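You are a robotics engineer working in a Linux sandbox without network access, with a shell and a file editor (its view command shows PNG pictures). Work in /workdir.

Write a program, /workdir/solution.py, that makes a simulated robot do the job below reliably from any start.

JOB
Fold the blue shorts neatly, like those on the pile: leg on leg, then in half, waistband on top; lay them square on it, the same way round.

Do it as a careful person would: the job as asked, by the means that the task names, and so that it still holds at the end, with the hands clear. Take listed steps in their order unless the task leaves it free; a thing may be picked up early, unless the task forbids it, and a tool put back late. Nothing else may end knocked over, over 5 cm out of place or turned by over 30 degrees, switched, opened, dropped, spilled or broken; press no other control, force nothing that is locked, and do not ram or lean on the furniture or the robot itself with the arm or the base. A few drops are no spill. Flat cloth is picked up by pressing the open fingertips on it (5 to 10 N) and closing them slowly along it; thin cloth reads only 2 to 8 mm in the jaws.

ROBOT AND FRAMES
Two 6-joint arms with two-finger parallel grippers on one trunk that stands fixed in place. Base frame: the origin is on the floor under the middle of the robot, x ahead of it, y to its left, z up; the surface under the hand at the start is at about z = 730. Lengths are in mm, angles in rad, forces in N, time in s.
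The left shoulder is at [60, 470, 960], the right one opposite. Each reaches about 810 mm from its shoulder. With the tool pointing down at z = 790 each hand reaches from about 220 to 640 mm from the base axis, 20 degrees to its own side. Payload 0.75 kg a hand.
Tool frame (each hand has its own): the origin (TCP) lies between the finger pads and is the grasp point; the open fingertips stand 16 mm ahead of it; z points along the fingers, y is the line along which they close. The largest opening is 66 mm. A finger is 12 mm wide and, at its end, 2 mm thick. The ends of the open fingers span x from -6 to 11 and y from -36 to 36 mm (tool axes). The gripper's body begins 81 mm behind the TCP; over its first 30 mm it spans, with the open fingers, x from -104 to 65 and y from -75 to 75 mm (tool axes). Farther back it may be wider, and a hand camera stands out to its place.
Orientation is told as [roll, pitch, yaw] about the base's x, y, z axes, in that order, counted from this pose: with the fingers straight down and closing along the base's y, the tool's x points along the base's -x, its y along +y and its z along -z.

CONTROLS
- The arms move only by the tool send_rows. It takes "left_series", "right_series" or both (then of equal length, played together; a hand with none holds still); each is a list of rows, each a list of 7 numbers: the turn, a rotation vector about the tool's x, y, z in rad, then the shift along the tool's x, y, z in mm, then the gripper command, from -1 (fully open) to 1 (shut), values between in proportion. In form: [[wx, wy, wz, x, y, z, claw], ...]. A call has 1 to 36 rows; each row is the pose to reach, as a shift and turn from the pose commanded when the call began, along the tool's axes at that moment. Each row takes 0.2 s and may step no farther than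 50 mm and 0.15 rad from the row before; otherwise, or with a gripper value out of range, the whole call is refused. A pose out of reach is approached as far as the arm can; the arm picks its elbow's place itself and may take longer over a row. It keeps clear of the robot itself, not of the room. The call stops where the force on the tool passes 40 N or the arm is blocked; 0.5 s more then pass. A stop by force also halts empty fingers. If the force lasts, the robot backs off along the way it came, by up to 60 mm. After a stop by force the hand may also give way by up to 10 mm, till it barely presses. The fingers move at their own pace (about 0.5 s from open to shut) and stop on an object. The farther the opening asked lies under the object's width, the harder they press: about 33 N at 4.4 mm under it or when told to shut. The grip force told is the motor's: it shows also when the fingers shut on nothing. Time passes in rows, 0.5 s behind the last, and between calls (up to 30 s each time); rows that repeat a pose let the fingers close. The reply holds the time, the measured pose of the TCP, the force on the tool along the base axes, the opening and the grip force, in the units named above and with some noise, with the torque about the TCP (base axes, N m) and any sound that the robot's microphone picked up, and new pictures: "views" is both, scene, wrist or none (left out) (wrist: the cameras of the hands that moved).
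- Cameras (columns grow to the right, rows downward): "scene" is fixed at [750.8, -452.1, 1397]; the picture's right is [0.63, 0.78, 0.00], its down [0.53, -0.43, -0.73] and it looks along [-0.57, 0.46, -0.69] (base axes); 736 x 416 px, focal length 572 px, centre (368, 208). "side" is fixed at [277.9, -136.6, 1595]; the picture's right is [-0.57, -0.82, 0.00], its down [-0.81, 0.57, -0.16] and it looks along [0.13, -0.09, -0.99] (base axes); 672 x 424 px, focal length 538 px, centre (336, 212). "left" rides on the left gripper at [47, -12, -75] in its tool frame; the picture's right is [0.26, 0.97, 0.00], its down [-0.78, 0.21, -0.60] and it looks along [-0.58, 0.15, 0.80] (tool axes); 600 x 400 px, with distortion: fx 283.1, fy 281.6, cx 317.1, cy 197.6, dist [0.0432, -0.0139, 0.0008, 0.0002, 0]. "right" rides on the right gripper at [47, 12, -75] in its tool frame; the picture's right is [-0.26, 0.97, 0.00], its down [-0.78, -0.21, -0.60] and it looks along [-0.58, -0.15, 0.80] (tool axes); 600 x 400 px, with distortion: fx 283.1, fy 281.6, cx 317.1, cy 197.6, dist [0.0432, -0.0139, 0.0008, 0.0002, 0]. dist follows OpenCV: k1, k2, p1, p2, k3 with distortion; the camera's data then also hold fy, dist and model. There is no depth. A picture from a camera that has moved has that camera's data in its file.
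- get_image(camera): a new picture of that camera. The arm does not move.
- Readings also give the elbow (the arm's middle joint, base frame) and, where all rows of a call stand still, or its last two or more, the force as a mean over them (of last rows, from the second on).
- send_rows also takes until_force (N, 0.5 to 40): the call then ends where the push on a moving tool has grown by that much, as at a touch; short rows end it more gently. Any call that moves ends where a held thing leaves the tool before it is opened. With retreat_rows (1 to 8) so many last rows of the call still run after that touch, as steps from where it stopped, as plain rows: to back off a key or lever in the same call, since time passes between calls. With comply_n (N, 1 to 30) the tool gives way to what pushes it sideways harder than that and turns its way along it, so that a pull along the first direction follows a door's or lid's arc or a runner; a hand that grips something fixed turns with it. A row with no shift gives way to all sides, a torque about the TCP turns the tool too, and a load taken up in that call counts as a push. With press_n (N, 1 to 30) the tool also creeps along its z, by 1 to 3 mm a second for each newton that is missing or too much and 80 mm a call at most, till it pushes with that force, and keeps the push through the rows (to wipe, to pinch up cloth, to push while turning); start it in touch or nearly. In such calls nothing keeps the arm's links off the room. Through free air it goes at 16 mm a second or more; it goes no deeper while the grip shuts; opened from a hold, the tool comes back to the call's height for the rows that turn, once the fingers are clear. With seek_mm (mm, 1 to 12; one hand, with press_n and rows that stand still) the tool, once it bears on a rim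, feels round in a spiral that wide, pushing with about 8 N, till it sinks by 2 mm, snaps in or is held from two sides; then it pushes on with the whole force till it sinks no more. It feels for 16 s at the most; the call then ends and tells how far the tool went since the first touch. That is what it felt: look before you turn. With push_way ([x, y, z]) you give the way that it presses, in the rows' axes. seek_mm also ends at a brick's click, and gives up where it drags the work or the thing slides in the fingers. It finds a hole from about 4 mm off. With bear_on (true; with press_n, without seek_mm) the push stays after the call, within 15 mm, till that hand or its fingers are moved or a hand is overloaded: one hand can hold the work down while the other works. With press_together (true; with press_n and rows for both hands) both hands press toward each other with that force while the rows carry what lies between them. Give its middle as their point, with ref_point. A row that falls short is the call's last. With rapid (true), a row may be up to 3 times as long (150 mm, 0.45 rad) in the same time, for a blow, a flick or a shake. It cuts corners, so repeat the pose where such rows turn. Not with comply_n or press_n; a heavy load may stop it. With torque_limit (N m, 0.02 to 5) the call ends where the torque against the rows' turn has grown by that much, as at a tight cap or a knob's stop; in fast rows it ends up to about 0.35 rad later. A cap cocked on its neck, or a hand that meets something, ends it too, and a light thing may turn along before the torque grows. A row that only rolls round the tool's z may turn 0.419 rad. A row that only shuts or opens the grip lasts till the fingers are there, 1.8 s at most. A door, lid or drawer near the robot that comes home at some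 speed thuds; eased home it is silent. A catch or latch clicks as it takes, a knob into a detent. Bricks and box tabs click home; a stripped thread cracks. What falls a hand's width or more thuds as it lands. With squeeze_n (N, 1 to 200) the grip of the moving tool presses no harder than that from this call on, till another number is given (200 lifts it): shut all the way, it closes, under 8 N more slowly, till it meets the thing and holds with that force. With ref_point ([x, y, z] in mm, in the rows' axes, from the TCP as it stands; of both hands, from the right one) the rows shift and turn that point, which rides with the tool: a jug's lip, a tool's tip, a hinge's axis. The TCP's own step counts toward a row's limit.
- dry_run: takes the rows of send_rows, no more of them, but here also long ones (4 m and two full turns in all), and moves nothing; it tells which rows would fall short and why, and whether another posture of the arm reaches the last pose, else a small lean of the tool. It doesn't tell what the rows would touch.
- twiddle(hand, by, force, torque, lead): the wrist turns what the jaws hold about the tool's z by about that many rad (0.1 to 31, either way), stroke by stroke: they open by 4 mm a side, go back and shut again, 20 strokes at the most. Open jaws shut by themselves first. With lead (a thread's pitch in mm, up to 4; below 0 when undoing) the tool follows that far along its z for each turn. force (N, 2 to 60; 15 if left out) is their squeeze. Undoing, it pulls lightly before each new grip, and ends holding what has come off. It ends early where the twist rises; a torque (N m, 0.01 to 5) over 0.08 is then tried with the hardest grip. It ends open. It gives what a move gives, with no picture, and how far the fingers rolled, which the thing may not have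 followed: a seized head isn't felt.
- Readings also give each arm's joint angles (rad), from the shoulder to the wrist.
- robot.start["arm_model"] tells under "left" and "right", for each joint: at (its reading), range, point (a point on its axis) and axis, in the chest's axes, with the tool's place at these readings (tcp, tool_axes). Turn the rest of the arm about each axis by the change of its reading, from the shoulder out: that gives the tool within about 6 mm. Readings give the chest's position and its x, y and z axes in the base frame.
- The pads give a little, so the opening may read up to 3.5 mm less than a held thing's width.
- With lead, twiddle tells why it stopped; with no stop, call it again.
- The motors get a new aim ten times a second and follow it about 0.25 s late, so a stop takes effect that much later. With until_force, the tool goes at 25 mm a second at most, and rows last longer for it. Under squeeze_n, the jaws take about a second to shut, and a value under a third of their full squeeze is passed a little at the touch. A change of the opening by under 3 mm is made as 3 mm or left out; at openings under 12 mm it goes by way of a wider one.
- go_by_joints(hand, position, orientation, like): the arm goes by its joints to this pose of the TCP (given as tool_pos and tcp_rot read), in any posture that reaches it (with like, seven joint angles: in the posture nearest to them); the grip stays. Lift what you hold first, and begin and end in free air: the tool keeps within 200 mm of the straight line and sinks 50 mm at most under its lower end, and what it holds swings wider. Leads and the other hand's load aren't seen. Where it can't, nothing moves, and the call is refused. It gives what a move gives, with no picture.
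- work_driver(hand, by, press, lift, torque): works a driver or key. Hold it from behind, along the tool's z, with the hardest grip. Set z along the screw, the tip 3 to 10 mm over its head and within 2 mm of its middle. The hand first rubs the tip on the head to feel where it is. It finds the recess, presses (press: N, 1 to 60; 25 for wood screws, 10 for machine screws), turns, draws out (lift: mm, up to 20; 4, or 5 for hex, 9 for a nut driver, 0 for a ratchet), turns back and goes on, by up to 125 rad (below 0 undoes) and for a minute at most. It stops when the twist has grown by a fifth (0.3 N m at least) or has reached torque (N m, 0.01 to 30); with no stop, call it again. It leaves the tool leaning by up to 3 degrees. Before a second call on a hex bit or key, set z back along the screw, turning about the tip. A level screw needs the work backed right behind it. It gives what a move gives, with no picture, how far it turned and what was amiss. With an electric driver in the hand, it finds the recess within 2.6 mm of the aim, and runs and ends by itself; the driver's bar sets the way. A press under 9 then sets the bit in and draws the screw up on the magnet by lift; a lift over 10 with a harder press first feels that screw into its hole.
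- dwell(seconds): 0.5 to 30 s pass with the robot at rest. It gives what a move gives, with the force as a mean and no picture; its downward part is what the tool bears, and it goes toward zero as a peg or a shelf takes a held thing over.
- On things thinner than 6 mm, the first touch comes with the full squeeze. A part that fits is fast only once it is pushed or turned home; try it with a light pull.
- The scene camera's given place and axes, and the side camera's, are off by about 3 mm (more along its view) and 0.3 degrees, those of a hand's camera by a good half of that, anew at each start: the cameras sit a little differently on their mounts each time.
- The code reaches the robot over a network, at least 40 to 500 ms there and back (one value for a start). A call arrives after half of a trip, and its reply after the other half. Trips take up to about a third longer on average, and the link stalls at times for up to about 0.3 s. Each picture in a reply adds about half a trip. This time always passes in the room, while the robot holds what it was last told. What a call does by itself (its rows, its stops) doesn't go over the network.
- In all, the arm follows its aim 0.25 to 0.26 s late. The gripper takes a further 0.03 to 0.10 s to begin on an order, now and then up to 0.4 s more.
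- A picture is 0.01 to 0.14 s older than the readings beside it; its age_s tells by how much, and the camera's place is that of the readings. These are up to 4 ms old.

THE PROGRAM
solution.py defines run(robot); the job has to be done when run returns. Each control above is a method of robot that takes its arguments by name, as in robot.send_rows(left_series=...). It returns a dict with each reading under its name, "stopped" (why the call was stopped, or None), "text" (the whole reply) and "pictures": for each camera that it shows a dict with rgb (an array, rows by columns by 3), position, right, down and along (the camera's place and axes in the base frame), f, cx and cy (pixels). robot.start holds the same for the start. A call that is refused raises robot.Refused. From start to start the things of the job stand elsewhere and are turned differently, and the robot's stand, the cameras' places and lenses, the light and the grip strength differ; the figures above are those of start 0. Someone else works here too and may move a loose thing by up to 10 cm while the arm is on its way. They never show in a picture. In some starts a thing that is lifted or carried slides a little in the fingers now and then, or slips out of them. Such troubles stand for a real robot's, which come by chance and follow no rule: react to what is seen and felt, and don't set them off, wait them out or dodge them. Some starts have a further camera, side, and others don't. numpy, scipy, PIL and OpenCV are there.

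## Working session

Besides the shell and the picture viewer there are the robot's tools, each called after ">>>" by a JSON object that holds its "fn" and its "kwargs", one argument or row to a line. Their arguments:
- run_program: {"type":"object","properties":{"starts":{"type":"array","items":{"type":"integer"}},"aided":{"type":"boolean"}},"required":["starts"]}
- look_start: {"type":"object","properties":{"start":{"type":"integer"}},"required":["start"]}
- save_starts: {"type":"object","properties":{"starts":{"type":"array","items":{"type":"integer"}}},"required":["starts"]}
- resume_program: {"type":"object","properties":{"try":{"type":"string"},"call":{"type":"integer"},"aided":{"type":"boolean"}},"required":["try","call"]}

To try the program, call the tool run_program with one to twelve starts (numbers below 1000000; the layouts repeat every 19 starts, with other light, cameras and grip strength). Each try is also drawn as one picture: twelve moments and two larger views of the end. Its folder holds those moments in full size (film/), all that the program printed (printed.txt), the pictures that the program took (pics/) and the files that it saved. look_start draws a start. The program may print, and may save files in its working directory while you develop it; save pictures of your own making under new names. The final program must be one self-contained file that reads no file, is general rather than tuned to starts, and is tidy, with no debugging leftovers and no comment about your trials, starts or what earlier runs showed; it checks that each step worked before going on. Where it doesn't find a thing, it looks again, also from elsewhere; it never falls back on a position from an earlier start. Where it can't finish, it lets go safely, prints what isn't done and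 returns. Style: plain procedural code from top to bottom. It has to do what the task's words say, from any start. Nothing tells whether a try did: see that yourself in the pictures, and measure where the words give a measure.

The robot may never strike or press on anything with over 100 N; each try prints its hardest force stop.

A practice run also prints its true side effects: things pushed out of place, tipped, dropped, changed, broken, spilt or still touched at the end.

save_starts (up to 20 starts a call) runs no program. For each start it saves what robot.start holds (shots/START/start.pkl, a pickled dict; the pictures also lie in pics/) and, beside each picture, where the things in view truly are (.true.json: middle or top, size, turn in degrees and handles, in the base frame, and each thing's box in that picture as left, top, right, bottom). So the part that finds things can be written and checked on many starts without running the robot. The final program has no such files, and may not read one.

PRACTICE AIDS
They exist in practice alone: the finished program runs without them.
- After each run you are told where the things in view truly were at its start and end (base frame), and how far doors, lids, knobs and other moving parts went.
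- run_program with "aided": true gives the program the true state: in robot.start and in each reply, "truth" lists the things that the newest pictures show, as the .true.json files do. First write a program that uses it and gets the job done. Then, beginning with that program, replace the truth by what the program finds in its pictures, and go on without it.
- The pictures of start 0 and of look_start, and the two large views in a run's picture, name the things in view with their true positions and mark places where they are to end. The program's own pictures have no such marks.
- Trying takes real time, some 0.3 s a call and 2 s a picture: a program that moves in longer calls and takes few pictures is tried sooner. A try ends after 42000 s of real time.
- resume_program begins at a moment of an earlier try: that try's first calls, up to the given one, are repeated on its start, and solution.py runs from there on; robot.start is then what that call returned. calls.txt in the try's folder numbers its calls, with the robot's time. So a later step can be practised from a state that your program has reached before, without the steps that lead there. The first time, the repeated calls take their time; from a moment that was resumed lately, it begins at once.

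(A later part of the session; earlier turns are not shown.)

```bash
cd /workdir && ls dev && cat dev/core.py
```

```text
build.py
col.py
core.py
dbg.py
e1.py
e10.py
e2.py
e3.py
e4.py
e5.py
e6.py
e7.py
e8.py
e9.py
f1.py
f2.py
f3.py
f4.py
f5.py
fem.py
fem2.py
fem3.py
fem4.py
fem5.py
lib0.py
lib1.py
mock.py
motion.py
ortho.py
outl.pkl
sheet.py
t1.py
t2.py
t3.py
t4.py
t5.py
t6.py
vis0.py
import cv2
import numpy as np
from scipy.optimize import least_squares
from scipy.spatial.transform import Rotation

LEFT, RIGHT = "left", "right"
HANDS = (LEFT, RIGHT)
SHOULDER = {LEFT: np.array([60.0, 470.0, 960.0]), RIGHT: np.array([60.0, -470.0, 960.0])}
FINGERS_DOWN = np.diag([-1.0, 1.0, -1.0])
TIP = 16.0
TABLE = 730.0
PILE_TOP = TABLE + 32

# Outlines are given as (u, n): u runs from the hems to the waist, n to the left of the centre seam.
SIDE = np.array([(187, 0), (183, 8), (172, 15), (150, 19), (0, 35), (0, 318), (165, 303), (177, 298), (188, 287), (210, 286),
                 (250, 279), (300, 265), (350, 246), (400, 223), (440, 198), (483, 198), (478, 160), (478, 0)], float)
SPREAD = np.vstack([SIDE, SIDE[-2:0:-1] * [1, -1]])
HALVED = SIDE[::-1] * [1, -1]
FOLDED = np.array([(2, -9), (280, -4), (279, -201), (240, -202), (204, -222), (204, -297), (191, -298), (191, -311), (60, -301), (3, -286)], float)

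MAP_X, MAP_Y, CELL = (100.0, 900.0), (-950.0, 600.0), 5.0
ARM_DOUBT = np.r_[[0.03] * 6, [0.003] * 3, [0.003] * 3, [1.5] * 3]
MOUNT_DOUBT = np.r_[[0.005] * 3, [3.0] * 3]

state = {}


class Failed(Exception):
    """A step could not be done."""


# ---------------------------------------------------------------- geometry

def unit(angle):
    return np.array([np.cos(angle), np.sin(angle)])


def axes(angle):
    return np.array([unit(angle), unit(angle + np.pi / 2)])


def world(pose, points):
    return pose[:2] + np.asarray(points, float) @ axes(pose[2])


def local(pose, points):
    return (np.asarray(points, float) - pose[:2]) @ axes(pose[2]).T


def at_height(point, z):
    return np.array([point[0], point[1], z], float)


def turn(vector):
    return Rotation.from_rotvec(vector).as_matrix()


def turn_vector(matrix):
    return Rotation.from_matrix(matrix).as_rotvec()


def outside(outline, points):
    """Signed distance of the points from a clockwise outline, positive outside."""
    edge = np.roll(outline, -1, 0) - outline
    offset = points[:, None] - outline
    rest = offset - np.clip((offset * edge).sum(2) / (edge * edge).sum(1), 0, 1)[..., None] * edge
    distance = np.hypot(rest[..., 0], rest[..., 1]).min(1)
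    with np.errstate(divide="ignore", invalid="ignore"):
        share = offset[..., 1] / edge[:, 1]
        crossed = (share >= 0) & (share < 1) & (offset[..., 0] < share * edge[:, 0])
    return np.where(crossed.sum(1) % 2, -distance, distance)


# ---------------------------------------------------------------- where the hands truly are

def reading(hand, reply):
    rotation = Rotation.from_euler("xyz", reply[hand + "_tcp_rot"]).as_matrix() @ FINGERS_DOWN
    return np.array(reply[hand + "_tool_pos"]) + TIP * rotation[:, 2], rotation


def error_twists(hand, reply, point):
    """Turn and shift at a point on the hand for each unit of joint offset, joint sag and camera mount error."""
    model = state["model"][hand]
    rotation, shift, joints = np.eye(3), np.zeros(3), []
    for place, axis, was, now in zip(model["point"], model["axis"], model["at"], reply[hand + "_joint angles"]):
        place, axis = rotation @ place + shift, rotation @ axis
        if axis.any():
            joints.append((place + reply["chest position"], axis))
            step = turn(axis * (now - was))
            rotation, shift = step @ rotation, step @ (shift - place) + place
    places, ways = np.array(joints).transpose(1, 0, 2)
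    offsets = np.c_[ways, np.cross(ways, point - places)]
    tip, tool = reading(hand, reply)
    weights = [(8, (places[1] + places[2]) / 2), (4, places[2]), (7, (places[2] + places[4]) / 2), (10, tip - 120 * tool[:, 2])]
    sag = [offsets[joint] * sum(np.cross(place - places[joint], [0, 0, -weight / 1000]) @ ways[joint] for weight, place in weights[first:])
           for joint, first in ((1, 0), (2, 2), (4, 3))]
    return np.vstack([offsets, sag, np.kron(np.eye(2), tool.T)])


def where(hand):
    """The true place of the fingertips and the tool's true axes."""
    tip, tool = reading(hand, state["reply"])
    twist = state["error"][hand][:9] @ error_twists(hand, state["reply"], tip)[:9]
    return tip + twist[3:], turn(twist[:3]) @ tool


# ---------------------------------------------------------------- pictures

def chroma(rgb):
    """Blueness, greenness and brightness of each pixel."""
    log = np.log(cv2.GaussianBlur(rgb.astype(np.float32), (0, 0), 0.9) + 4)
    return log[..., 2] - log[..., 0], log[..., 1] - (log[..., 0] + log[..., 2]) / 2, np.exp(log.max(2))


def colour_cast(pictures):
    """The camera's cast: the shift that brings its commonest hues onto denim blue, wood and grey."""
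    blueness, greenness, bright = np.hstack([np.array(chroma(picture["rgb"])).reshape(3, -1) for picture in pictures])
    hues, shifts = np.arange(-1.5, 1.5, 0.02), np.arange(-0.45, 0.46, 0.02)
    counts = np.sqrt(np.convolve(np.histogram(blueness[bright > 50], len(hues), (-1.51, 1.49))[0], np.hanning(11), "same"))
    shift = shifts[np.argmax(sum(share * np.interp(shifts + hue, hues, counts) for hue, share in ((0.5, 1), (-0.71, 1), (-0.02, 0.5))))]
    blue = (np.abs(blueness - shift - 0.5) < 0.15) & (bright > 50)
    return shift, np.median(greenness[blue]) + 0.03 if blue.sum() > 500 else 0.0


def near(mask, radius):
    solid = cv2.morphologyEx(mask.astype(np.uint8), cv2.MORPH_OPEN, np.ones((3, 3), np.uint8))
    return cv2.dilate(solid, cv2.getStructuringElement(cv2.MORPH_ELLIPSE, (2 * radius + 1,) * 2)) > 0


def crossings(field, allowed):
    """Sub-pixel places where the field changes its sign."""
    found = []
    for down, right in ((1, 0), (0, 1)):
        here, there = field[:-1, :-1], field[down:field.shape[0] - 1 + down, right:field.shape[1] - 1 + right]
        rows, columns = np.nonzero((here * there < 0) & allowed[:-1, :-1])
        share = here[rows, columns] / (here[rows, columns] - there[rows, columns])
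        found.append(np.c_[columns + share * right, rows + share * down])
    return np.vstack(found)


def make_view(camera, reply):
    """A picture sorted into blue, red and wood, with the sight lines to the edges of the blue and of the red."""
    picture = reply["pictures"][camera]
    blueness, greenness, bright = chroma(picture["rgb"])
    blueness, greenness = blueness - state["cast"][camera][0], greenness - state["cast"][camera][1]
    blue = (blueness > 0.22) & (np.abs(greenness) < 0.13) & (bright > 25)
    wood = (blueness < -0.4) & (greenness > -0.08) & (greenness < 0.2) & (bright > 40)
    red = (blueness < -0.35) & (greenness < -0.19) & (bright > 35)
    view = {"camera": camera, "blue": blue, "red": red, "wood": wood, "bright": bright, "origin": np.array(picture["position"], float),
            "axes": np.array([picture["right"], picture["down"], picture["along"]], float),
            "lens": np.array([[picture["f"], 0, picture["cx"]], [0, picture.get("fy", picture["f"]), picture["cy"]], [0, 0, 1]], float),
            "distortion": np.array(picture.get("dist", np.zeros(5)), float), "lines": {}}
    view["twists"] = error_twists(camera, reply, view["origin"]) if camera in HANDS else np.eye(6)
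    edges = {"blue": crossings(blueness + 0.08, near(blue, 4) & near(wood | red, 4)), "red": crossings(greenness + 0.17, near(red, 4) & ~near(blue, 4))}
    for colour, pixels in edges.items():
        pixels = pixels[::1 + len(pixels) // 400]
        flat = cv2.undistortPoints(pixels[:, None], view["lens"], view["distortion"])[:, 0] if len(pixels) else pixels
        view["lines"][colour] = np.c_[flat, np.ones(len(flat))]
    return view


def camera_pose(view, error=None):
    twist = (state["error"][view["camera"]] if error is None else error) @ view["twists"]
    return view["origin"] + twist[3:], view["axes"] @ turn(twist[:3]).T


def on_plane(view, lines, z, error=None):
    """Where sight lines meet the level z, and how many millimetres a pixel spans there."""
    origin, frame = camera_pose(view, error)
    ways = lines @ frame
    length = (z - origin[2]) / np.minimum(ways[:, 2], -1e-3)
    return origin[:2] + length[:, None] * ways[:, :2], length * np.linalg.norm(ways, axis=1) / view["lens"][0, 0]


def sample(view, image, points, z):
    """What an image of this view shows at points on the level z; 0 outside the picture."""
    origin, frame = camera_pose(view)
    seen = (points - origin[:2]) @ frame[:, :2].T + (z - origin[2]) * frame[:, 2]
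    flat = seen[..., :2] / np.maximum(seen[..., 2:], 1e-3)
    radius = np.minimum((flat ** 2).sum(-1, keepdims=True), 3)
    pixels = flat * (1 + view["distortion"][0] * radius + view["distortion"][1] * radius ** 2) * np.diag(view["lens"])[:2] + view["lens"][:2, 2]
    return cv2.remap(image.astype(np.float32), np.clip(pixels, -9, 9999).astype(np.float32), None, cv2.INTER_LINEAR)


def evidence(views, colour, points, z):
    """From 1 where the views show the colour to -1 where they show what lies under it; 0 where nothing is seen."""
    total = 0
    for view in views:
        under = view["wood"] | view["red"] if colour == "blue" else view["wood"]
        total = total + sample(view, view[colour] * 1.0 - under, points, z)
    return np.clip(total, -1, 1)


def grid(xs, ys):
    return np.stack(np.meshgrid(xs, ys, indexing="ij"), -1)


def search(views, colour, outline, z, angles):
    """The rough pose at which the outline best encloses the colour."""
    seen = evidence(views, colour, grid(np.arange(MAP_X[0] - 150, MAP_X[1] + 150, CELL), np.arange(*MAP_Y, CELL)), z).astype(np.float32)
    best = (-np.inf, None)
    for angle in angles:
        corners = outline @ axes(angle)
        low = corners.min(0) - 30
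        inner = np.zeros(((corners.max(0) + 30 - low) / CELL).astype(int), np.uint8)
        cv2.fillPoly(inner, [np.round((corners - low)[:, ::-1] / CELL).astype(np.int32)], 1)
        scores = cv2.matchTemplate(seen, 2 * inner.astype(np.float32) - cv2.dilate(inner, np.ones((11, 11), np.uint8)), cv2.TM_CCORR) / inner.sum()
        cell = np.unravel_index(scores.argmax(), scores.shape)
        if scores[cell] > best[0]:
            best = (scores[cell], np.r_[[MAP_X[0] - 150, MAP_Y[0]] + CELL * np.array(cell) - low, angle])
    return best[1] if best[0] > 0.5 else None


def edge_points(views, colour, z):
    return np.vstack([points[span < 3.5] for points, span in (on_plane(view, view["lines"][colour], z) for view in views)])


def refine(points, outline, pose, part=None, gates=(25, 12)):
    """The pose that lays the outline on the edge points; part picks those that count by their (u, n)."""
    for gate in gates:
        inside = local(pose, points)
        chosen = points[(np.abs(outside(outline, inside)) < gate) & (part(*inside.T) if part else True)]
        if len(chosen) < 40:
            return None
        pose = least_squares(lambda p: outside(outline, local(p, chosen)), pose, loss="cauchy", f_scale=gate / 4, x_scale=[1, 1, 0.004]).x
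    return pose


def calibrate(views, pose):
    """Fits the errors of all cameras and joints, and the pose of the spread shorts, to the shorts' edges."""
    cameras = sorted({view["camera"] for view in views})
    doubts = [ARM_DOUBT if camera in HANDS else MOUNT_DOUBT for camera in cameras]
    cuts = np.cumsum([len(doubt) for doubt in doubts])

    def unpack(x):
        *parts, shift = np.split(x, cuts)
        return {camera: part * doubt for camera, part, doubt in zip(cameras, parts, doubts)}, pose + shift * [5, 5, 0.02]

    def misfit(x, chosen):
        errors, shorts = unpack(x)
        found = [on_plane(view, lines, TABLE + 3, errors[view["camera"]]) for view, lines in zip(views, chosen)]
        return [(outside(SPREAD, local(shorts, points)), span) for points, span in found]

    x = np.zeros(cuts[-1] + 3)
    every = [view["lines"]["blue"][::1 + len(view["lines"]["blue"]) // 100] for view in views]
    for gate, weight in ((70, 0.1), (12, 0.3)):
        chosen = [lines[(np.abs(miss) < gate) & (span < 3.5)] for lines, (miss, span) in zip(every, misfit(x, every))]
        x = least_squares(lambda y: np.concatenate([weight * miss / (span + 0.5) for miss, span in misfit(y, chosen)] + [y[:-3]]), x, loss="soft_l1", max_nfev=25).x
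    errors, shorts = unpack(x)
    return errors, shorts, np.median(np.abs(np.concatenate([miss for miss, _ in misfit(x, every)])))
```

```bash
cd /workdir && cat dev/motion.py dev/dbg.py
```

```text
# ---------------------------------------------------------------- moving

def pointing(yaw, tilt=0.0, toward=0.0):
    """Tool axes with the fingers closing across the direction yaw, and tilted from straight down towards a direction."""
    return turn(tilt * at_height(unit(toward - np.pi / 2), 0)) @ turn([0, 0, yaw]) @ FINGERS_DOWN


def bearing(hand, point):
    return np.arctan2(point[1] - SHOULDER[hand][1], point[0] - SHOULDER[hand][0])


def spare_reach(hand, tip, tool):
    wrist = tip - 216 * tool[:, 2] - SHOULDER[hand]
    out, up = np.hypot(wrist[0], wrist[1]), wrist[2]
    if np.arctan2(up, out) > 0.152:
        return 604 - np.hypot(out, up)
    return 300 - np.hypot(max(out - 302.4, 0), up - 46.3)


def leaning(hand, tip, yaw, level=False, least=0.0):
    """The most upright tool that reaches the point and clears the robot; with level, both fingertips stay at one height."""
    toward, tilts = bearing(hand, tip), np.arange(least, 0.8 if level else 1.25, 0.01)
    if tip[0] < 255 and tip[2] < 880:
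        toward, tilts = np.pi, np.array([min((255 - tip[0]) / 105, 0.6)])
    if level:
        square = yaw if np.cos(toward - yaw) > 0 else yaw + np.pi
        towards = square + np.array([0, 0.15, 0.3, 0.5]) * np.arcsin(np.sin(toward - square))
    else:
        towards = [toward]
    tools = [pointing(yaw, tilt, way) for way in towards for tilt in tilts]
    return tools[np.argmax([min(spare_reach(hand, tip, tool), 14) for tool in tools])]


def take_bearings(hand):
    """Starts the hand's plan afresh from where it stands."""
    (tip, tool), (true_tip, true_tool) = reading(hand, state["reply"]), where(hand)
    state["aim"][hand] = (tip, tool)
    state["plan"][hand] = (true_tip, true_tool, state["plan"][hand][2])
    state["trim"][hand] = (tip - true_tip, tool @ true_tool.T)


def play(robot, paths, views=None, **options):
    """Runs rows of (fingertip place, tool axes, opening) for each hand."""
    count = max(len(path) for path in paths.values())
    paths = {hand: path + path[-1:] * (count - len(path)) for hand, path in paths.items()}
    for first in range(0, count, 36):
        series = {}
        for hand, path in paths.items():
            (tip0, tool0), (shift, rotation) = state["aim"][hand], state["trim"][hand]
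            series[hand + "_series"] = []
            for row in path[first:first + 36]:
                tip, tool = row[0] + shift, rotation @ row[1]
                step = tool0.T @ (tip - TIP * tool[:, 2] - tip0 + TIP * tool0[:, 2])
                series[hand + "_series"].append(np.r_[turn_vector(tool0.T @ tool), step, np.clip(1 - row[2] / 33, -1, 1)].tolist())
                state["aim"][hand], state["plan"][hand] = (tip, tool), row
        if views and first + 36 >= count:
            series["views"] = views
        reply = state["reply"] = robot.send_rows(**series, **options)
        note(list(paths))
        if reply["stopped"] or "out of reach" in reply["text"]:
            for hand in paths:
                take_bearings(hand)
            raise Failed("a move ended early: " + (reply["stopped"] or "out of reach"))


def move(robot, ways, step=45.0, hold=0, **options):
    """Leads the hands together through their waypoints; None in a waypoint keeps that part as it is."""
    paths = {hand: [state["plan"][hand]] for hand in ways}
    for index in range(max(len(way) for way in ways.values())):
        legs = {}
        for hand, way in ways.items():
            start = paths[hand][-1]
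            goal = [old if new is None else new for old, new in zip(start, (*way[min(index, len(way) - 1)], None, None))]
            legs[hand] = (start, goal[0] - start[0], turn_vector(goal[1] @ start[1].T), goal[2] - start[2])
        count = int(np.ceil(max(max(np.linalg.norm(shift) / step, np.linalg.norm(spin) / 0.14, 1) for _, shift, spin, _ in legs.values())))
        for hand, (start, shift, spin, widen) in legs.items():
            paths[hand] += [(start[0] + share * shift, turn(share * spin) @ start[1], start[2] + share * widen) for share in np.arange(1, count + 1) / count]
    return play(robot, {hand: path[1:] + path[-1:] * hold for hand, path in paths.items()}, **options)


def settle(robot, hands, tolerance=2.5, views=None):
    """Trims the commands until the hands truly stand where they were sent."""
    for attempt in range(2):
        off = False
        for hand in hands:
            (tip, tool), (goal_tip, goal_tool, _), (shift, rotation) = where(hand), state["plan"][hand], state["trim"][hand]
            miss, twist = goal_tip - tip, turn_vector(goal_tool @ tool.T)
            off |= np.hypot(miss[0], miss[1]) > tolerance or abs(miss[2]) > 2.5 * tolerance or np.linalg.norm(twist) > 0.006 * tolerance
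            state["trim"][hand] = (shift + np.clip(miss * [0.9, 0.9, 0.7], -20, 20), turn(np.clip(twist, -0.07, 0.07)) @ rotation) if off else (shift, rotation)
        if not off and (attempt or not views):
            return
        play(robot, {hand: [state["plan"][hand]] * 2 for hand in hands}, views=views)


def carry(robot, ways, step=35.0, least=0.0, **options):
    """Moves through waypoints of (fingertip place, yaw), leaning the tools no more than their reach needs."""
    return move(robot, {hand: [(tip, leaning(hand, tip, yaw, least=least)) for tip, yaw in way] for hand, way in ways.items()}, step, **options)


def hover(robot, grips, z, height=18.0, least=0.0, views=None):
    """Brings the open hands over their grips of (place, yaw, opening, dip). The finger on the side that dip points to stands that much lower."""
    ways = {}
    for hand, (place, yaw, opening, dip) in grips.items():
        tool = turn(np.cross([0, 0, 1], at_height(dip, 0)) / opening) @ leaning(hand, at_height(place, z), yaw, True, least)
        ways[hand] = [(at_height(place, z + height) - 45 * tool[:, 2], tool, opening), (at_height(place, z + height),)]
    move(robot, ways, hold=1)
    settle(robot, list(grips), views=views)


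def resync(hands):
    for hand in hands:
        tip, tool, opening = state["plan"][hand]
        sunk = at_height((0, 0), where(hand)[0][2] - 5 - tip[2])
        state["aim"][hand] = (state["aim"][hand][0] + sunk, state["aim"][hand][1])
        state["plan"][hand] = (tip + sunk, tool, opening)


def touch(robot, hands, z, force, views=None):
    """Sets the open fingertips on the cloth under them."""
    move(robot, {hand: [(at_height(state["plan"][hand][0], z + 4),)] for hand in hands})
    play(robot, {hand: [state["plan"][hand]] * 3 for hand in hands}, views, press_n=force)


def pinch(robot, hands, z, force, views=None):
    """Presses the open fingertips on the cloth under the hands and shuts them."""
    touch(robot, hands, z, force, views)
    play(robot, {hand: [(*state["plan"][hand][:2], 0.0)] for hand in hands}, views, press_n=force)
    resync(hands)


def release(robot, hands, opening=30.0, views=None):
    """Opens the fingers while they rise."""
    plans = {hand: state["plan"][hand] for hand in hands}
    play(robot, {hand: [(tip + [0, 0, up], tool, opening) for up in (2, 4, 6, 20, 50, 85)] for hand, (tip, tool, _) in plans.items()}, views=views)


# ---------------------------------------------------------------- looking

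def fixed_shots(robot):
    return [(camera, robot.get_image(camera=camera)) for camera in state["cameras"] if camera not in HANDS]


def hand_shots(robot, posts):
    """Takes the open hands to posts of (fingertip place, yaw, tilt) and has each take a picture."""
    move(robot, {hand: [(np.array(tip, float), pointing(yaw, tilt, bearing(hand, tip)), 66.0)] for hand, (tip, yaw, tilt) in posts.items()}, hold=2, views="wrist")
    return [(hand, state["reply"]) for hand in posts if hand in state["reply"].get("pictures", {})]


def both(tip, yaw, tilt):
    """A post for the left hand, and its mirror image for the right."""
    return {LEFT: (tip, yaw, tilt), RIGHT: ((tip[0], -tip[1], tip[2]), -yaw, tilt)}


def begin(robot):
    start = robot.start
    state.update(reply=start, model=start["arm_model"], cameras=list(start["pictures"]), aim={}, trim={}, plan={hand: (None, None, 66.0) for hand in HANDS})
    state["error"] = {camera: np.zeros(len(ARM_DOUBT if camera in HANDS else MOUNT_DOUBT)) for camera in state["cameras"]}
    for hand in HANDS:
        take_bearings(hand)


def survey(robot):
    """Looks the table over from several sides, calibrates the arms and cameras, and finds the spread shorts and the pile."""
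    shots = []
    for post in (((340, 190, 980), -0.3, 0.0), ((560, 230, 980), -2.0, 0.3), ((430, 250, 1100), -1.2, 0.0), ((290, 430, 1100), -0.6, -0.2)):
        shots += hand_shots(robot, both(*post))
    shots += fixed_shots(robot)
    state["cast"] = {camera: colour_cast([reply["pictures"][camera] for name, reply in shots if name == camera]) for camera in state["cameras"]}
    views = [make_view(*shot) for shot in shots]
    shorts = search(views, "blue", SPREAD, TABLE + 3, np.arange(-0.6, 0.61, 0.04))
    state["error"], shorts, misfit = calibrate(views, shorts)
    for hand in HANDS:
        take_bearings(hand)
    pile = refine(edge_points(views, "red", 749), FOLDED, search(views, "red", FOLDED, 749, np.arange(-0.6, 0.61, 0.04)))
    P("survey", shorts * [1, 1, 57.3], misfit, "pile", world(pile, [139, -158.5]), pile[2] * 57.3)
    return shorts, pile


import time, pickle, sys
DBG = {"n": 0, "t0": time.time()}
np.set_printoptions(suppress=True, precision=1, linewidth=200)
def P(*a):
    with open("log.txt", "a") as f: print(*a, file=f)
def note(hands):
    r = state["reply"]; DBG["n"] += 1
    tag = [f for f in (sys._getframe(k).f_code.co_name for k in (2, 3, 4)) if f not in ("move", "carry")][0]
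    s = f"[{DBG['n']}] {tag} t={r['t']:.1f} real={time.time()-DBG['t0']:.0f}" + (f" STOP={r['stopped']}" if r["stopped"] else "")
    for h in hands:
        p, R = where(h); c = state["plan"][h]
        s += f" | {h[0]} {p.round().astype(int)} d={(p-c[0]).round().astype(int)} tilt={np.degrees(np.arccos(-R[2,2])):.0f} roll={np.degrees(R[2,1]):.1f} Fz={r[h+'_force'][2]} w={r[h+'_grip_width']}/{r[h+'_gripper_force']:.0f}"
    for t in (r.get("truth") or []):
        if t.get("name") == "blue shorts":
            k = f"{np.array(t['own_corners']).astype(int).tolist()} neck {np.array(t['neck']).astype(int)} top {t['top_z']}"
            if k != DBG.get("T"): s += "\n      T " + k
            DBG["T"] = k
    ex = " | ".join(l for l in r["text"].split("\n") if not l.startswith(("left_", "right_", "chest", "t:")) and "joints allow" not in l)
    if ex: s += "\n      TEXT " + ex[:400]
    P(s)
def snap(robot, cam="side"):
    DBG["n"] += 1; return robot.get_image(camera=cam)
def truth():
    return np.array([t for t in state['reply']['truth'] if t['name'] == 'blue shorts'][0]['own_corners'])[:, :2]
def keep(name, **k):
    P("KEEP", name, "after call", DBG["n"])
    pickle.dump(({a: b for a, b in state.items() if a != "reply"}, k, DBG["n"]), open(name + ".pkl", "wb"))
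def restore(robot, blob):
    s, k, DBG["n"] = pickle.loads(blob); state.update(s); state["reply"] = robot.start; return k
_fs = fixed_shots
def fixed_shots(robot):
    r = _fs(robot); DBG["n"] += len(r); return r
KEY = {KEYS}
def which(robot): return KEY.get(tuple(round(v) for v in robot.start["left_tool_pos"]), -1)
```

```bash
cd /workdir && cat dev/f5.py dev/e10.py dev/mock.py
```

```text
def look(robot, *posts):
    shots = [shot for post in posts for shot in hand_shots(robot, post)]
    return [make_view(*shot) for shot in shots + fixed_shots(robot)]


def placed(spot, place, angle):
    return np.r_[np.array(place, float) - np.array(spot, float) @ axes(angle), angle]


def edge_grip(pose, spot, outward, yaw, opening=44.0, dip=2.0, beside=9.0):
    """spot lies on the edge; the outer finger lands beside it."""
    way = unit(pose[2] + outward)
    return world(pose, spot) - (opening / 2 - beside) * way, pose[2] + yaw, opening, dip * way


CORNERS = np.array([(0, 317), (0, -317), (480, -197), (480, 197)], float)
def true_pose(use=(0, 2, 3), tag=""):
    c = truth(); use = list(use); a, b = CORNERS[use] - CORNERS[use].mean(0), c[use] - c[use].mean(0)
    angle = np.arctan2((a[:, 0] * b[:, 1] - a[:, 1] * b[:, 0]).sum(), (a * b).sum())
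    pose = np.r_[c[use].mean(0) - CORNERS[use].mean(0) @ axes(angle), angle]
    P("POSE", tag, world(pose, (240, 0)), round(np.degrees(angle), 1), "rest", (local(pose, c) - CORNERS).round().tolist())
    return pose
def report(tag, pose):
    P("SEEN", tag, pose * [1, 1, 57.3], "corners", local(pose, truth()).round().tolist())


def find(views, outline, z, guess):
    found = search(views, "blue", outline, z, guess[2] + np.arange(-0.4, 0.41, 0.04))
    found = None if found is None else refine(edge_points(views, "blue", z), outline, found)
    if found is None:
        raise Failed("lost")
    return found


def slide(robot, poses, spots, yaws, z, force=5):
    """Presses both hands on the cloth and slides it through the poses."""
    hover(robot, {hand: (world(poses[0], spots[hand]), poses[0][2] + yaws[hand], 50.0, np.zeros(2)) for hand in HANDS}, z)
    touch(robot, HANDS, z, force)
    ways = {hand: [] for hand in HANDS}
    for pose in poses[1:]:
        for hand in HANDS:
            tip = at_height(world(pose, spots[hand]), z + 4)
            ways[hand].append((tip, leaning(hand, tip, pose[2] + yaws[hand], True)))
    move(robot, ways, 30, press_n=force)
    resync(HANDS)
    release(robot, HANDS, 50.0)


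def turn_spread(robot, shorts, pile, V):
    pile_edge = world(pile, (278, 0))[1]
    poses = [shorts]
    for share in np.linspace(0, 1, 15)[1:]:
        angle = shorts[2] + share * (np.pi / 2 - shorts[2])
        x = np.interp(share, [0, 0.6, 1], [world(shorts, (0, 318))[0], 190, 225]) + 240 * np.cos(angle) + 318 * np.sin(angle)
        y = max(shorts[1] + share * (-45 - shorts[1]), pile_edge + 15 + 240 * np.sin(angle) + 318 * np.cos(angle))
        poses.append(placed((240, 0), (x, y), angle))
    slide(robot, poses, {LEFT: np.array(V["near"], float), RIGHT: np.array(V["far"], float)}, {LEFT: -2.55, RIGHT: -0.8}, TABLE + 2)
    turned = find(look(robot, both((440, 280, 1020), -1.0, 0.1)), SPREAD, TABLE + 3, poses[-1])
    report("turned", turned); true_pose((0, 1, 2, 3))
    return turned


def fold_over(robot, shorts, V):
    yaws = {LEFT: -np.pi, RIGHT: 0.0}
    hover(robot, {RIGHT: edge_grip(shorts, (28, 315), np.pi / 2, yaws[RIGHT]), LEFT: edge_grip(shorts, (458, 198), np.pi / 2, yaws[LEFT])}, TABLE + 2)
    pinch(robot, HANDS, TABLE + 2, 7, views="wrist")

    def go(pose, *stations, hold=1, views=None):
        carry(robot, {RIGHT: [(at_height(world(pose, (28 - V["taut"], s[0])), TABLE + s[1]), pose[2] + yaws[RIGHT]) for s in stations],
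                      LEFT: [(at_height(world(pose, (458 + V["taut"], s[2])), TABLE + s[3]), pose[2] + yaws[LEFT]) for s in stations]}, 35, hold=hold, views=views)

    goal = shorts + [425 - world(shorts, (20, 0))[0], 0, 0]
    go(goal, (175, 130, 75, 70), (175, 255, 92, 150), hold=2, views="both"); snap(robot)
    if min(state["reply"][hand + "_grip_width"] for hand in HANDS) < 1:
        raise Failed("missed")
    go(true_pose((1, 2), "bottom"), (0, 290, 0, 175), (-120, 255, -70, 150), (-220, 160, -130, 100), hold=2, views="both"); snap(robot)
    pose = true_pose((1, 2), "bottom")
    go(pose, (-270, 75, -160, 55), (-V["land"], 18, 120 - V["land"], 18)); settle(robot, HANDS, 4)
    release(robot, HANDS, 30)
    halved = find(look(robot, both((420, 280, 1020), -1.0, 0.1)), HALVED, TABLE + 4, pose)
    report("halved", halved)
    return halved


def turn_halved(robot, halved, V):
    start, middle = world(halved, (225, -135)), (225, -135)
    poses = [placed(middle, start + share * ([480, 0] - start), halved[2] + share * (np.radians(V["back"]) - halved[2])) for share in np.linspace(0, 1, 10)]
    slide(robot, poses, {LEFT: np.array([360.0, -105]), RIGHT: np.array([95.0, -175])}, {LEFT: -1.2, RIGHT: -0.5}, TABLE + 5)
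    halved = find(look(robot, both((400, 260, 1020), -0.8, 0.1)), HALVED, TABLE + 4, poses[-1])
    report("turned back", halved)
    return halved


def fold_half(robot, halved, pile, V):
    yaws = {LEFT: 0.0, RIGHT: 0.0}
    grips = {LEFT: edge_grip(halved, (V["line"], 0), np.pi / 2, 0, V["wide"], V["dip"], 11), RIGHT: edge_grip(halved, (V["line"], -287), -np.pi / 2, 0, V["wide"], V["dip"], 13)}
    hover(robot, grips, TABLE + 5, 25)
    for hands in V["order"]:
        pinch(robot, hands, TABLE + 5, V["force"], views="wrist")
    span = np.linalg.norm(where(LEFT)[0] - where(RIGHT)[0]) + V["spread"]; first = (where(LEFT)[0] + where(RIGHT)[0])[:2] / 2
    P("span", span)

    def go(*stations):
        carry(robot, {hand: [(at_height(middle + sign * span / 2 * unit(angle + np.pi / 2), TABLE + up), angle + yaws[hand]) for middle, angle, up in stations] for hand, sign in ((LEFT, 1), (RIGHT, -1))}, 35, hold=1, views="both"); snap(robot)

    way = pile[2]; near = world(pile, (0, -145))
    last = near + (max(world(pile, (278, 0))[1] + 215, -50) - near[1]) * unit(way + np.pi / 2) + 8 * unit(way)
    last[0] = max(last[0], 265 if V["lift"] else 245); top = last + 290 * unit(way)
    go((first, halved[2], 60), (first, halved[2], 240), *[(first + s * (top - first), halved[2] + s * (way - halved[2]), 320) for s in (0.3, 0.6, 1)])
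    go((top - 15 * unit(way), way, 275), (top - 90 * unit(way), way, 205), (top - 190 * unit(way), way, 115))
    go((top - 260 * unit(way), way, 50), (last, way, 20))
    release(robot, HANDS, 44)
    packet = find(look(robot, {LEFT: ((350, 180, 1020), -0.8, 0.1), RIGHT: ((350, -330, 1020), 0.8, 0.1)}), FOLDED, TABLE + 8, np.r_[last, way])
    report("packet", packet)
    return packet


def drag(robot, packet, pile, V):
    if V["lift"]:
        hover(robot, {RIGHT: edge_grip(packet, (2, -146), np.pi, np.pi / 2, 60.0, 8.0, 12)}, TABLE + 8, 35)
        pinch(robot, [RIGHT], TABLE + 8, 9, views="wrist")
        first, yaw = state["plan"][RIGHT][0][:2], pile[2] + np.pi / 2
        legs = [[(at_height(first + [60, 0], TABLE + 150), yaw), (at_height(first + [130, 0], TABLE + 350), yaw)],
                [(at_height(world(pile, (280, -152)), TABLE + 355), yaw)],
                [(at_height(world(pile, (u, -152)), PILE_TOP + up), yaw) for u, up in ((262, 270), (195, 205), (105, 115))],
                [(at_height(world(pile, (u, -152)), PILE_TOP + up), yaw) for u, up in ((45, 55), (18, 22))]]
    else:
        hover(robot, {RIGHT: edge_grip(packet, (V["spot"], -307), -np.pi / 2, 0, 46.0, 4.0, 11)}, TABLE + 5, 30)
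        pinch(robot, [RIGHT], TABLE + 5, 8, views="wrist")
        first, end, yaw = state["plan"][RIGHT][0][:2], world(pile, (V["spot"], -293)), pile[2]
        far = np.linalg.norm(end - first); way = (end - first) / far; gap = far - 293
        legs = [[(at_height(first, TABLE + 40), yaw), (at_height(first + max(gap - 20, 10) * way, TABLE + V["high"]), yaw)],
                [(at_height(end - 170 * way, TABLE + V["high"]), yaw)], [(at_height(end - 60 * way, PILE_TOP + 45), yaw), (at_height(end, PILE_TOP + 16), yaw)]]
    for leg in legs:
        carry(robot, {RIGHT: leg}, 35, hold=1, views="both"); snap(robot)
    settle(robot, [RIGHT], 4); release(robot, [RIGHT], 44)
    views = look(robot, {RIGHT: ((max(pile[0] + 60, 320), pile[1] - 100, 1080), 0.0, 0.0), LEFT: ((350, -20, 1050), -1.3, 0.5)})
    report("pile", pile); report("end", find(views, FOLDED, PILE_TOP + 8, pile))


BASE = dict(near=(170, 200), far=(140, -135), taut=3, land=294, back=30, line=205, wide=56.0, dip=4.0, order=[HANDS], force=8, spread=6, lift=False, spot=116, high=110)
VARIANTS = {0: {}, 4: dict(near=(130, 200), far=(150, -125), order=[[LEFT], [RIGHT]], lift=True), 3: dict(near=(200, 200), far=(120, -140), wide=66.0, high=80, back=15),
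            15: dict(order=[[RIGHT], [LEFT]], spread=15, high=140), 8: dict(wide=46.0, taut=8, lift=True, back=45), 14: dict(line=215, force=12, spread=0, taut=0)}


def run(robot):
    k = which(robot); V = {**BASE, **VARIANTS[k]}; P(VARIANTS[k]); begin(robot)
    try:
        shorts, pile = survey(robot)
        turned = turn_spread(robot, shorts, pile, V); keep("turned", turned=turned, pile=pile)
        halved = fold_over(robot, turned, V); keep("halved", halved=halved, pile=pile)
        halved = turn_halved(robot, halved, V); keep("back", halved=halved, pile=pile)
        packet = fold_half(robot, halved, pile, V); keep("packet", packet=packet, pile=pile)
        drag(robot, packet, pile, V)
    except Failed as why:
        P("FAILED", why)
# kinematic stand-in: checks row limits, reach and exceptions only
import sys, pickle, numpy as np, importlib.util, os
os.chdir('/tmp'); open('log.txt','w')
sp=importlib.util.spec_from_file_location('s','/workdir/solution.py'); S=importlib.util.module_from_spec(sp); sp.loader.exec_module(S)
from scipy.spatial.transform import Rotation as R
SEEN=set(); np.seterr(all='ignore')
class Bot:
    class Refused(Exception): pass
    def __init__(s,k):
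        s.start=pickle.load(open(f'/workdir/shots/{k}/start.pkl','rb')); s.r=dict(s.start); s.t=0
        s.p={h:(np.array(s.start[h+'_tool_pos']),R.from_euler('xyz',s.start[h+'_tcp_rot']).as_matrix()@S.FINGERS_DOWN) for h in S.HANDS}
    def get_image(s,camera): return {'pictures':s.start['pictures']}
    def send_rows(s,views=None,**k):
        r=dict(s.r)
        for h in S.HANDS:
            rows=k.get(h+'_series')
            if not rows: continue
            assert len(rows)<=36; p,Q=s.p[h]; prev=np.zeros(7)
            for w in np.array(rows):
                assert np.linalg.norm(w[3:6]-prev[3:6])<=50,(h,w,prev); assert (R.from_rotvec(w[:3])*R.from_rotvec(prev[:3]).inv()).magnitude()<=.15,(h,w,prev); prev=w
                p2,Q2=p+Q@w[3:6],Q@R.from_rotvec(w[:3]).as_matrix(); tip=p2+16*Q2[:,2]; m=S.spare_reach(h,tip,Q2)
                yaw=(np.arctan2(-Q2[1,0],-Q2[0,0])-S.bearing(h,tip)+np.pi)%(2*np.pi)-np.pi
                if m<3 or abs(yaw)>2.85: (S.DBG['n'],h) in SEEN or SEEN.add((S.DBG['n'],h)) or print('  reach',h,tip.round(),round(m),round(yaw,2),'call',S.DBG['n']+1)
            s.p[h]=(p2,Q2); r[h+'_tool_pos']=p2.tolist(); r[h+'_tcp_rot']=R.from_matrix(Q2@S.FINGERS_DOWN).as_euler('xyz').tolist(); r[h+'_grip_width']=max(3,33*(1-w[6])); n=len(rows)
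        tips=[s.p[h][0] for h in S.HANDS]
        if np.linalg.norm(tips[0]-tips[1])<235: print('  close',tips[0].round(),tips[1].round(),'call',S.DBG['n']+1)
        s.t+=0.2*n+0.9; r['t']=s.t; s.r=r; return r
PILES={0:(492,-614,4),1:(361,-463,-3),2:(383,-641,0),3:(404,-567,-1),4:(373,-480,2),5:(383,-555,-1),6:(362,-573,0),7:(412,-569,-10),8:(382,-509,4),9:(406,-462,3),12:(453,-583,-1),13:(397,-630,-9),14:(451,-621,-8),15:(398,-656,-1),16:(431,-660,3),18:(396,-591,-10)}
def fake(S,k):
    import json
    T=[t for t in json.load(open(f'/workdir/shots/{k}/pics/000_side.true.json'))['things'] if t['name']=='blue shorts'][0]; c=np.array(T['own_corners'])[:,:2]
    cur={'p':np.r_[(c[0]+c[1])/2,0]}; x,y,a=PILES[k]; pile=S.placed((139,-158.5),(x,y),np.radians(a))
    def survey(robot): S.state['cast']={c:(0,0) for c in S.state['cameras']}; return cur['p'],pile
    S.survey=survey; S.look=lambda robot,*p:[S.hand_shots(robot,q) for q in p]
    def find(v,o,z,g):
        cur['p']=S.placed((8,-145),g[:2],g[2]) if o is S.FOLDED and z<750 else g
        return cur['p']
    S.find=find; t0=S.true_pose
    def true_pose(use=(0,2,3),tag=''):
        if tag=='bottom': cur['p']=cur['p']+[425-S.world(cur['p'],(20,0))[0],0,0]
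        return t0(use,tag)
    S.true_pose=true_pose
    S.truth=lambda:S.world(cur['p'],[(0,317),(0,-317),(480,-197),(480,197)])
k=int(sys.argv[1]); fake(S,k); b=Bot(k); S.run(b); print(k,'ok',round(b.t),S.DBG['n'],[l for l in open('log.txt') if 'FAILED' in l])
```

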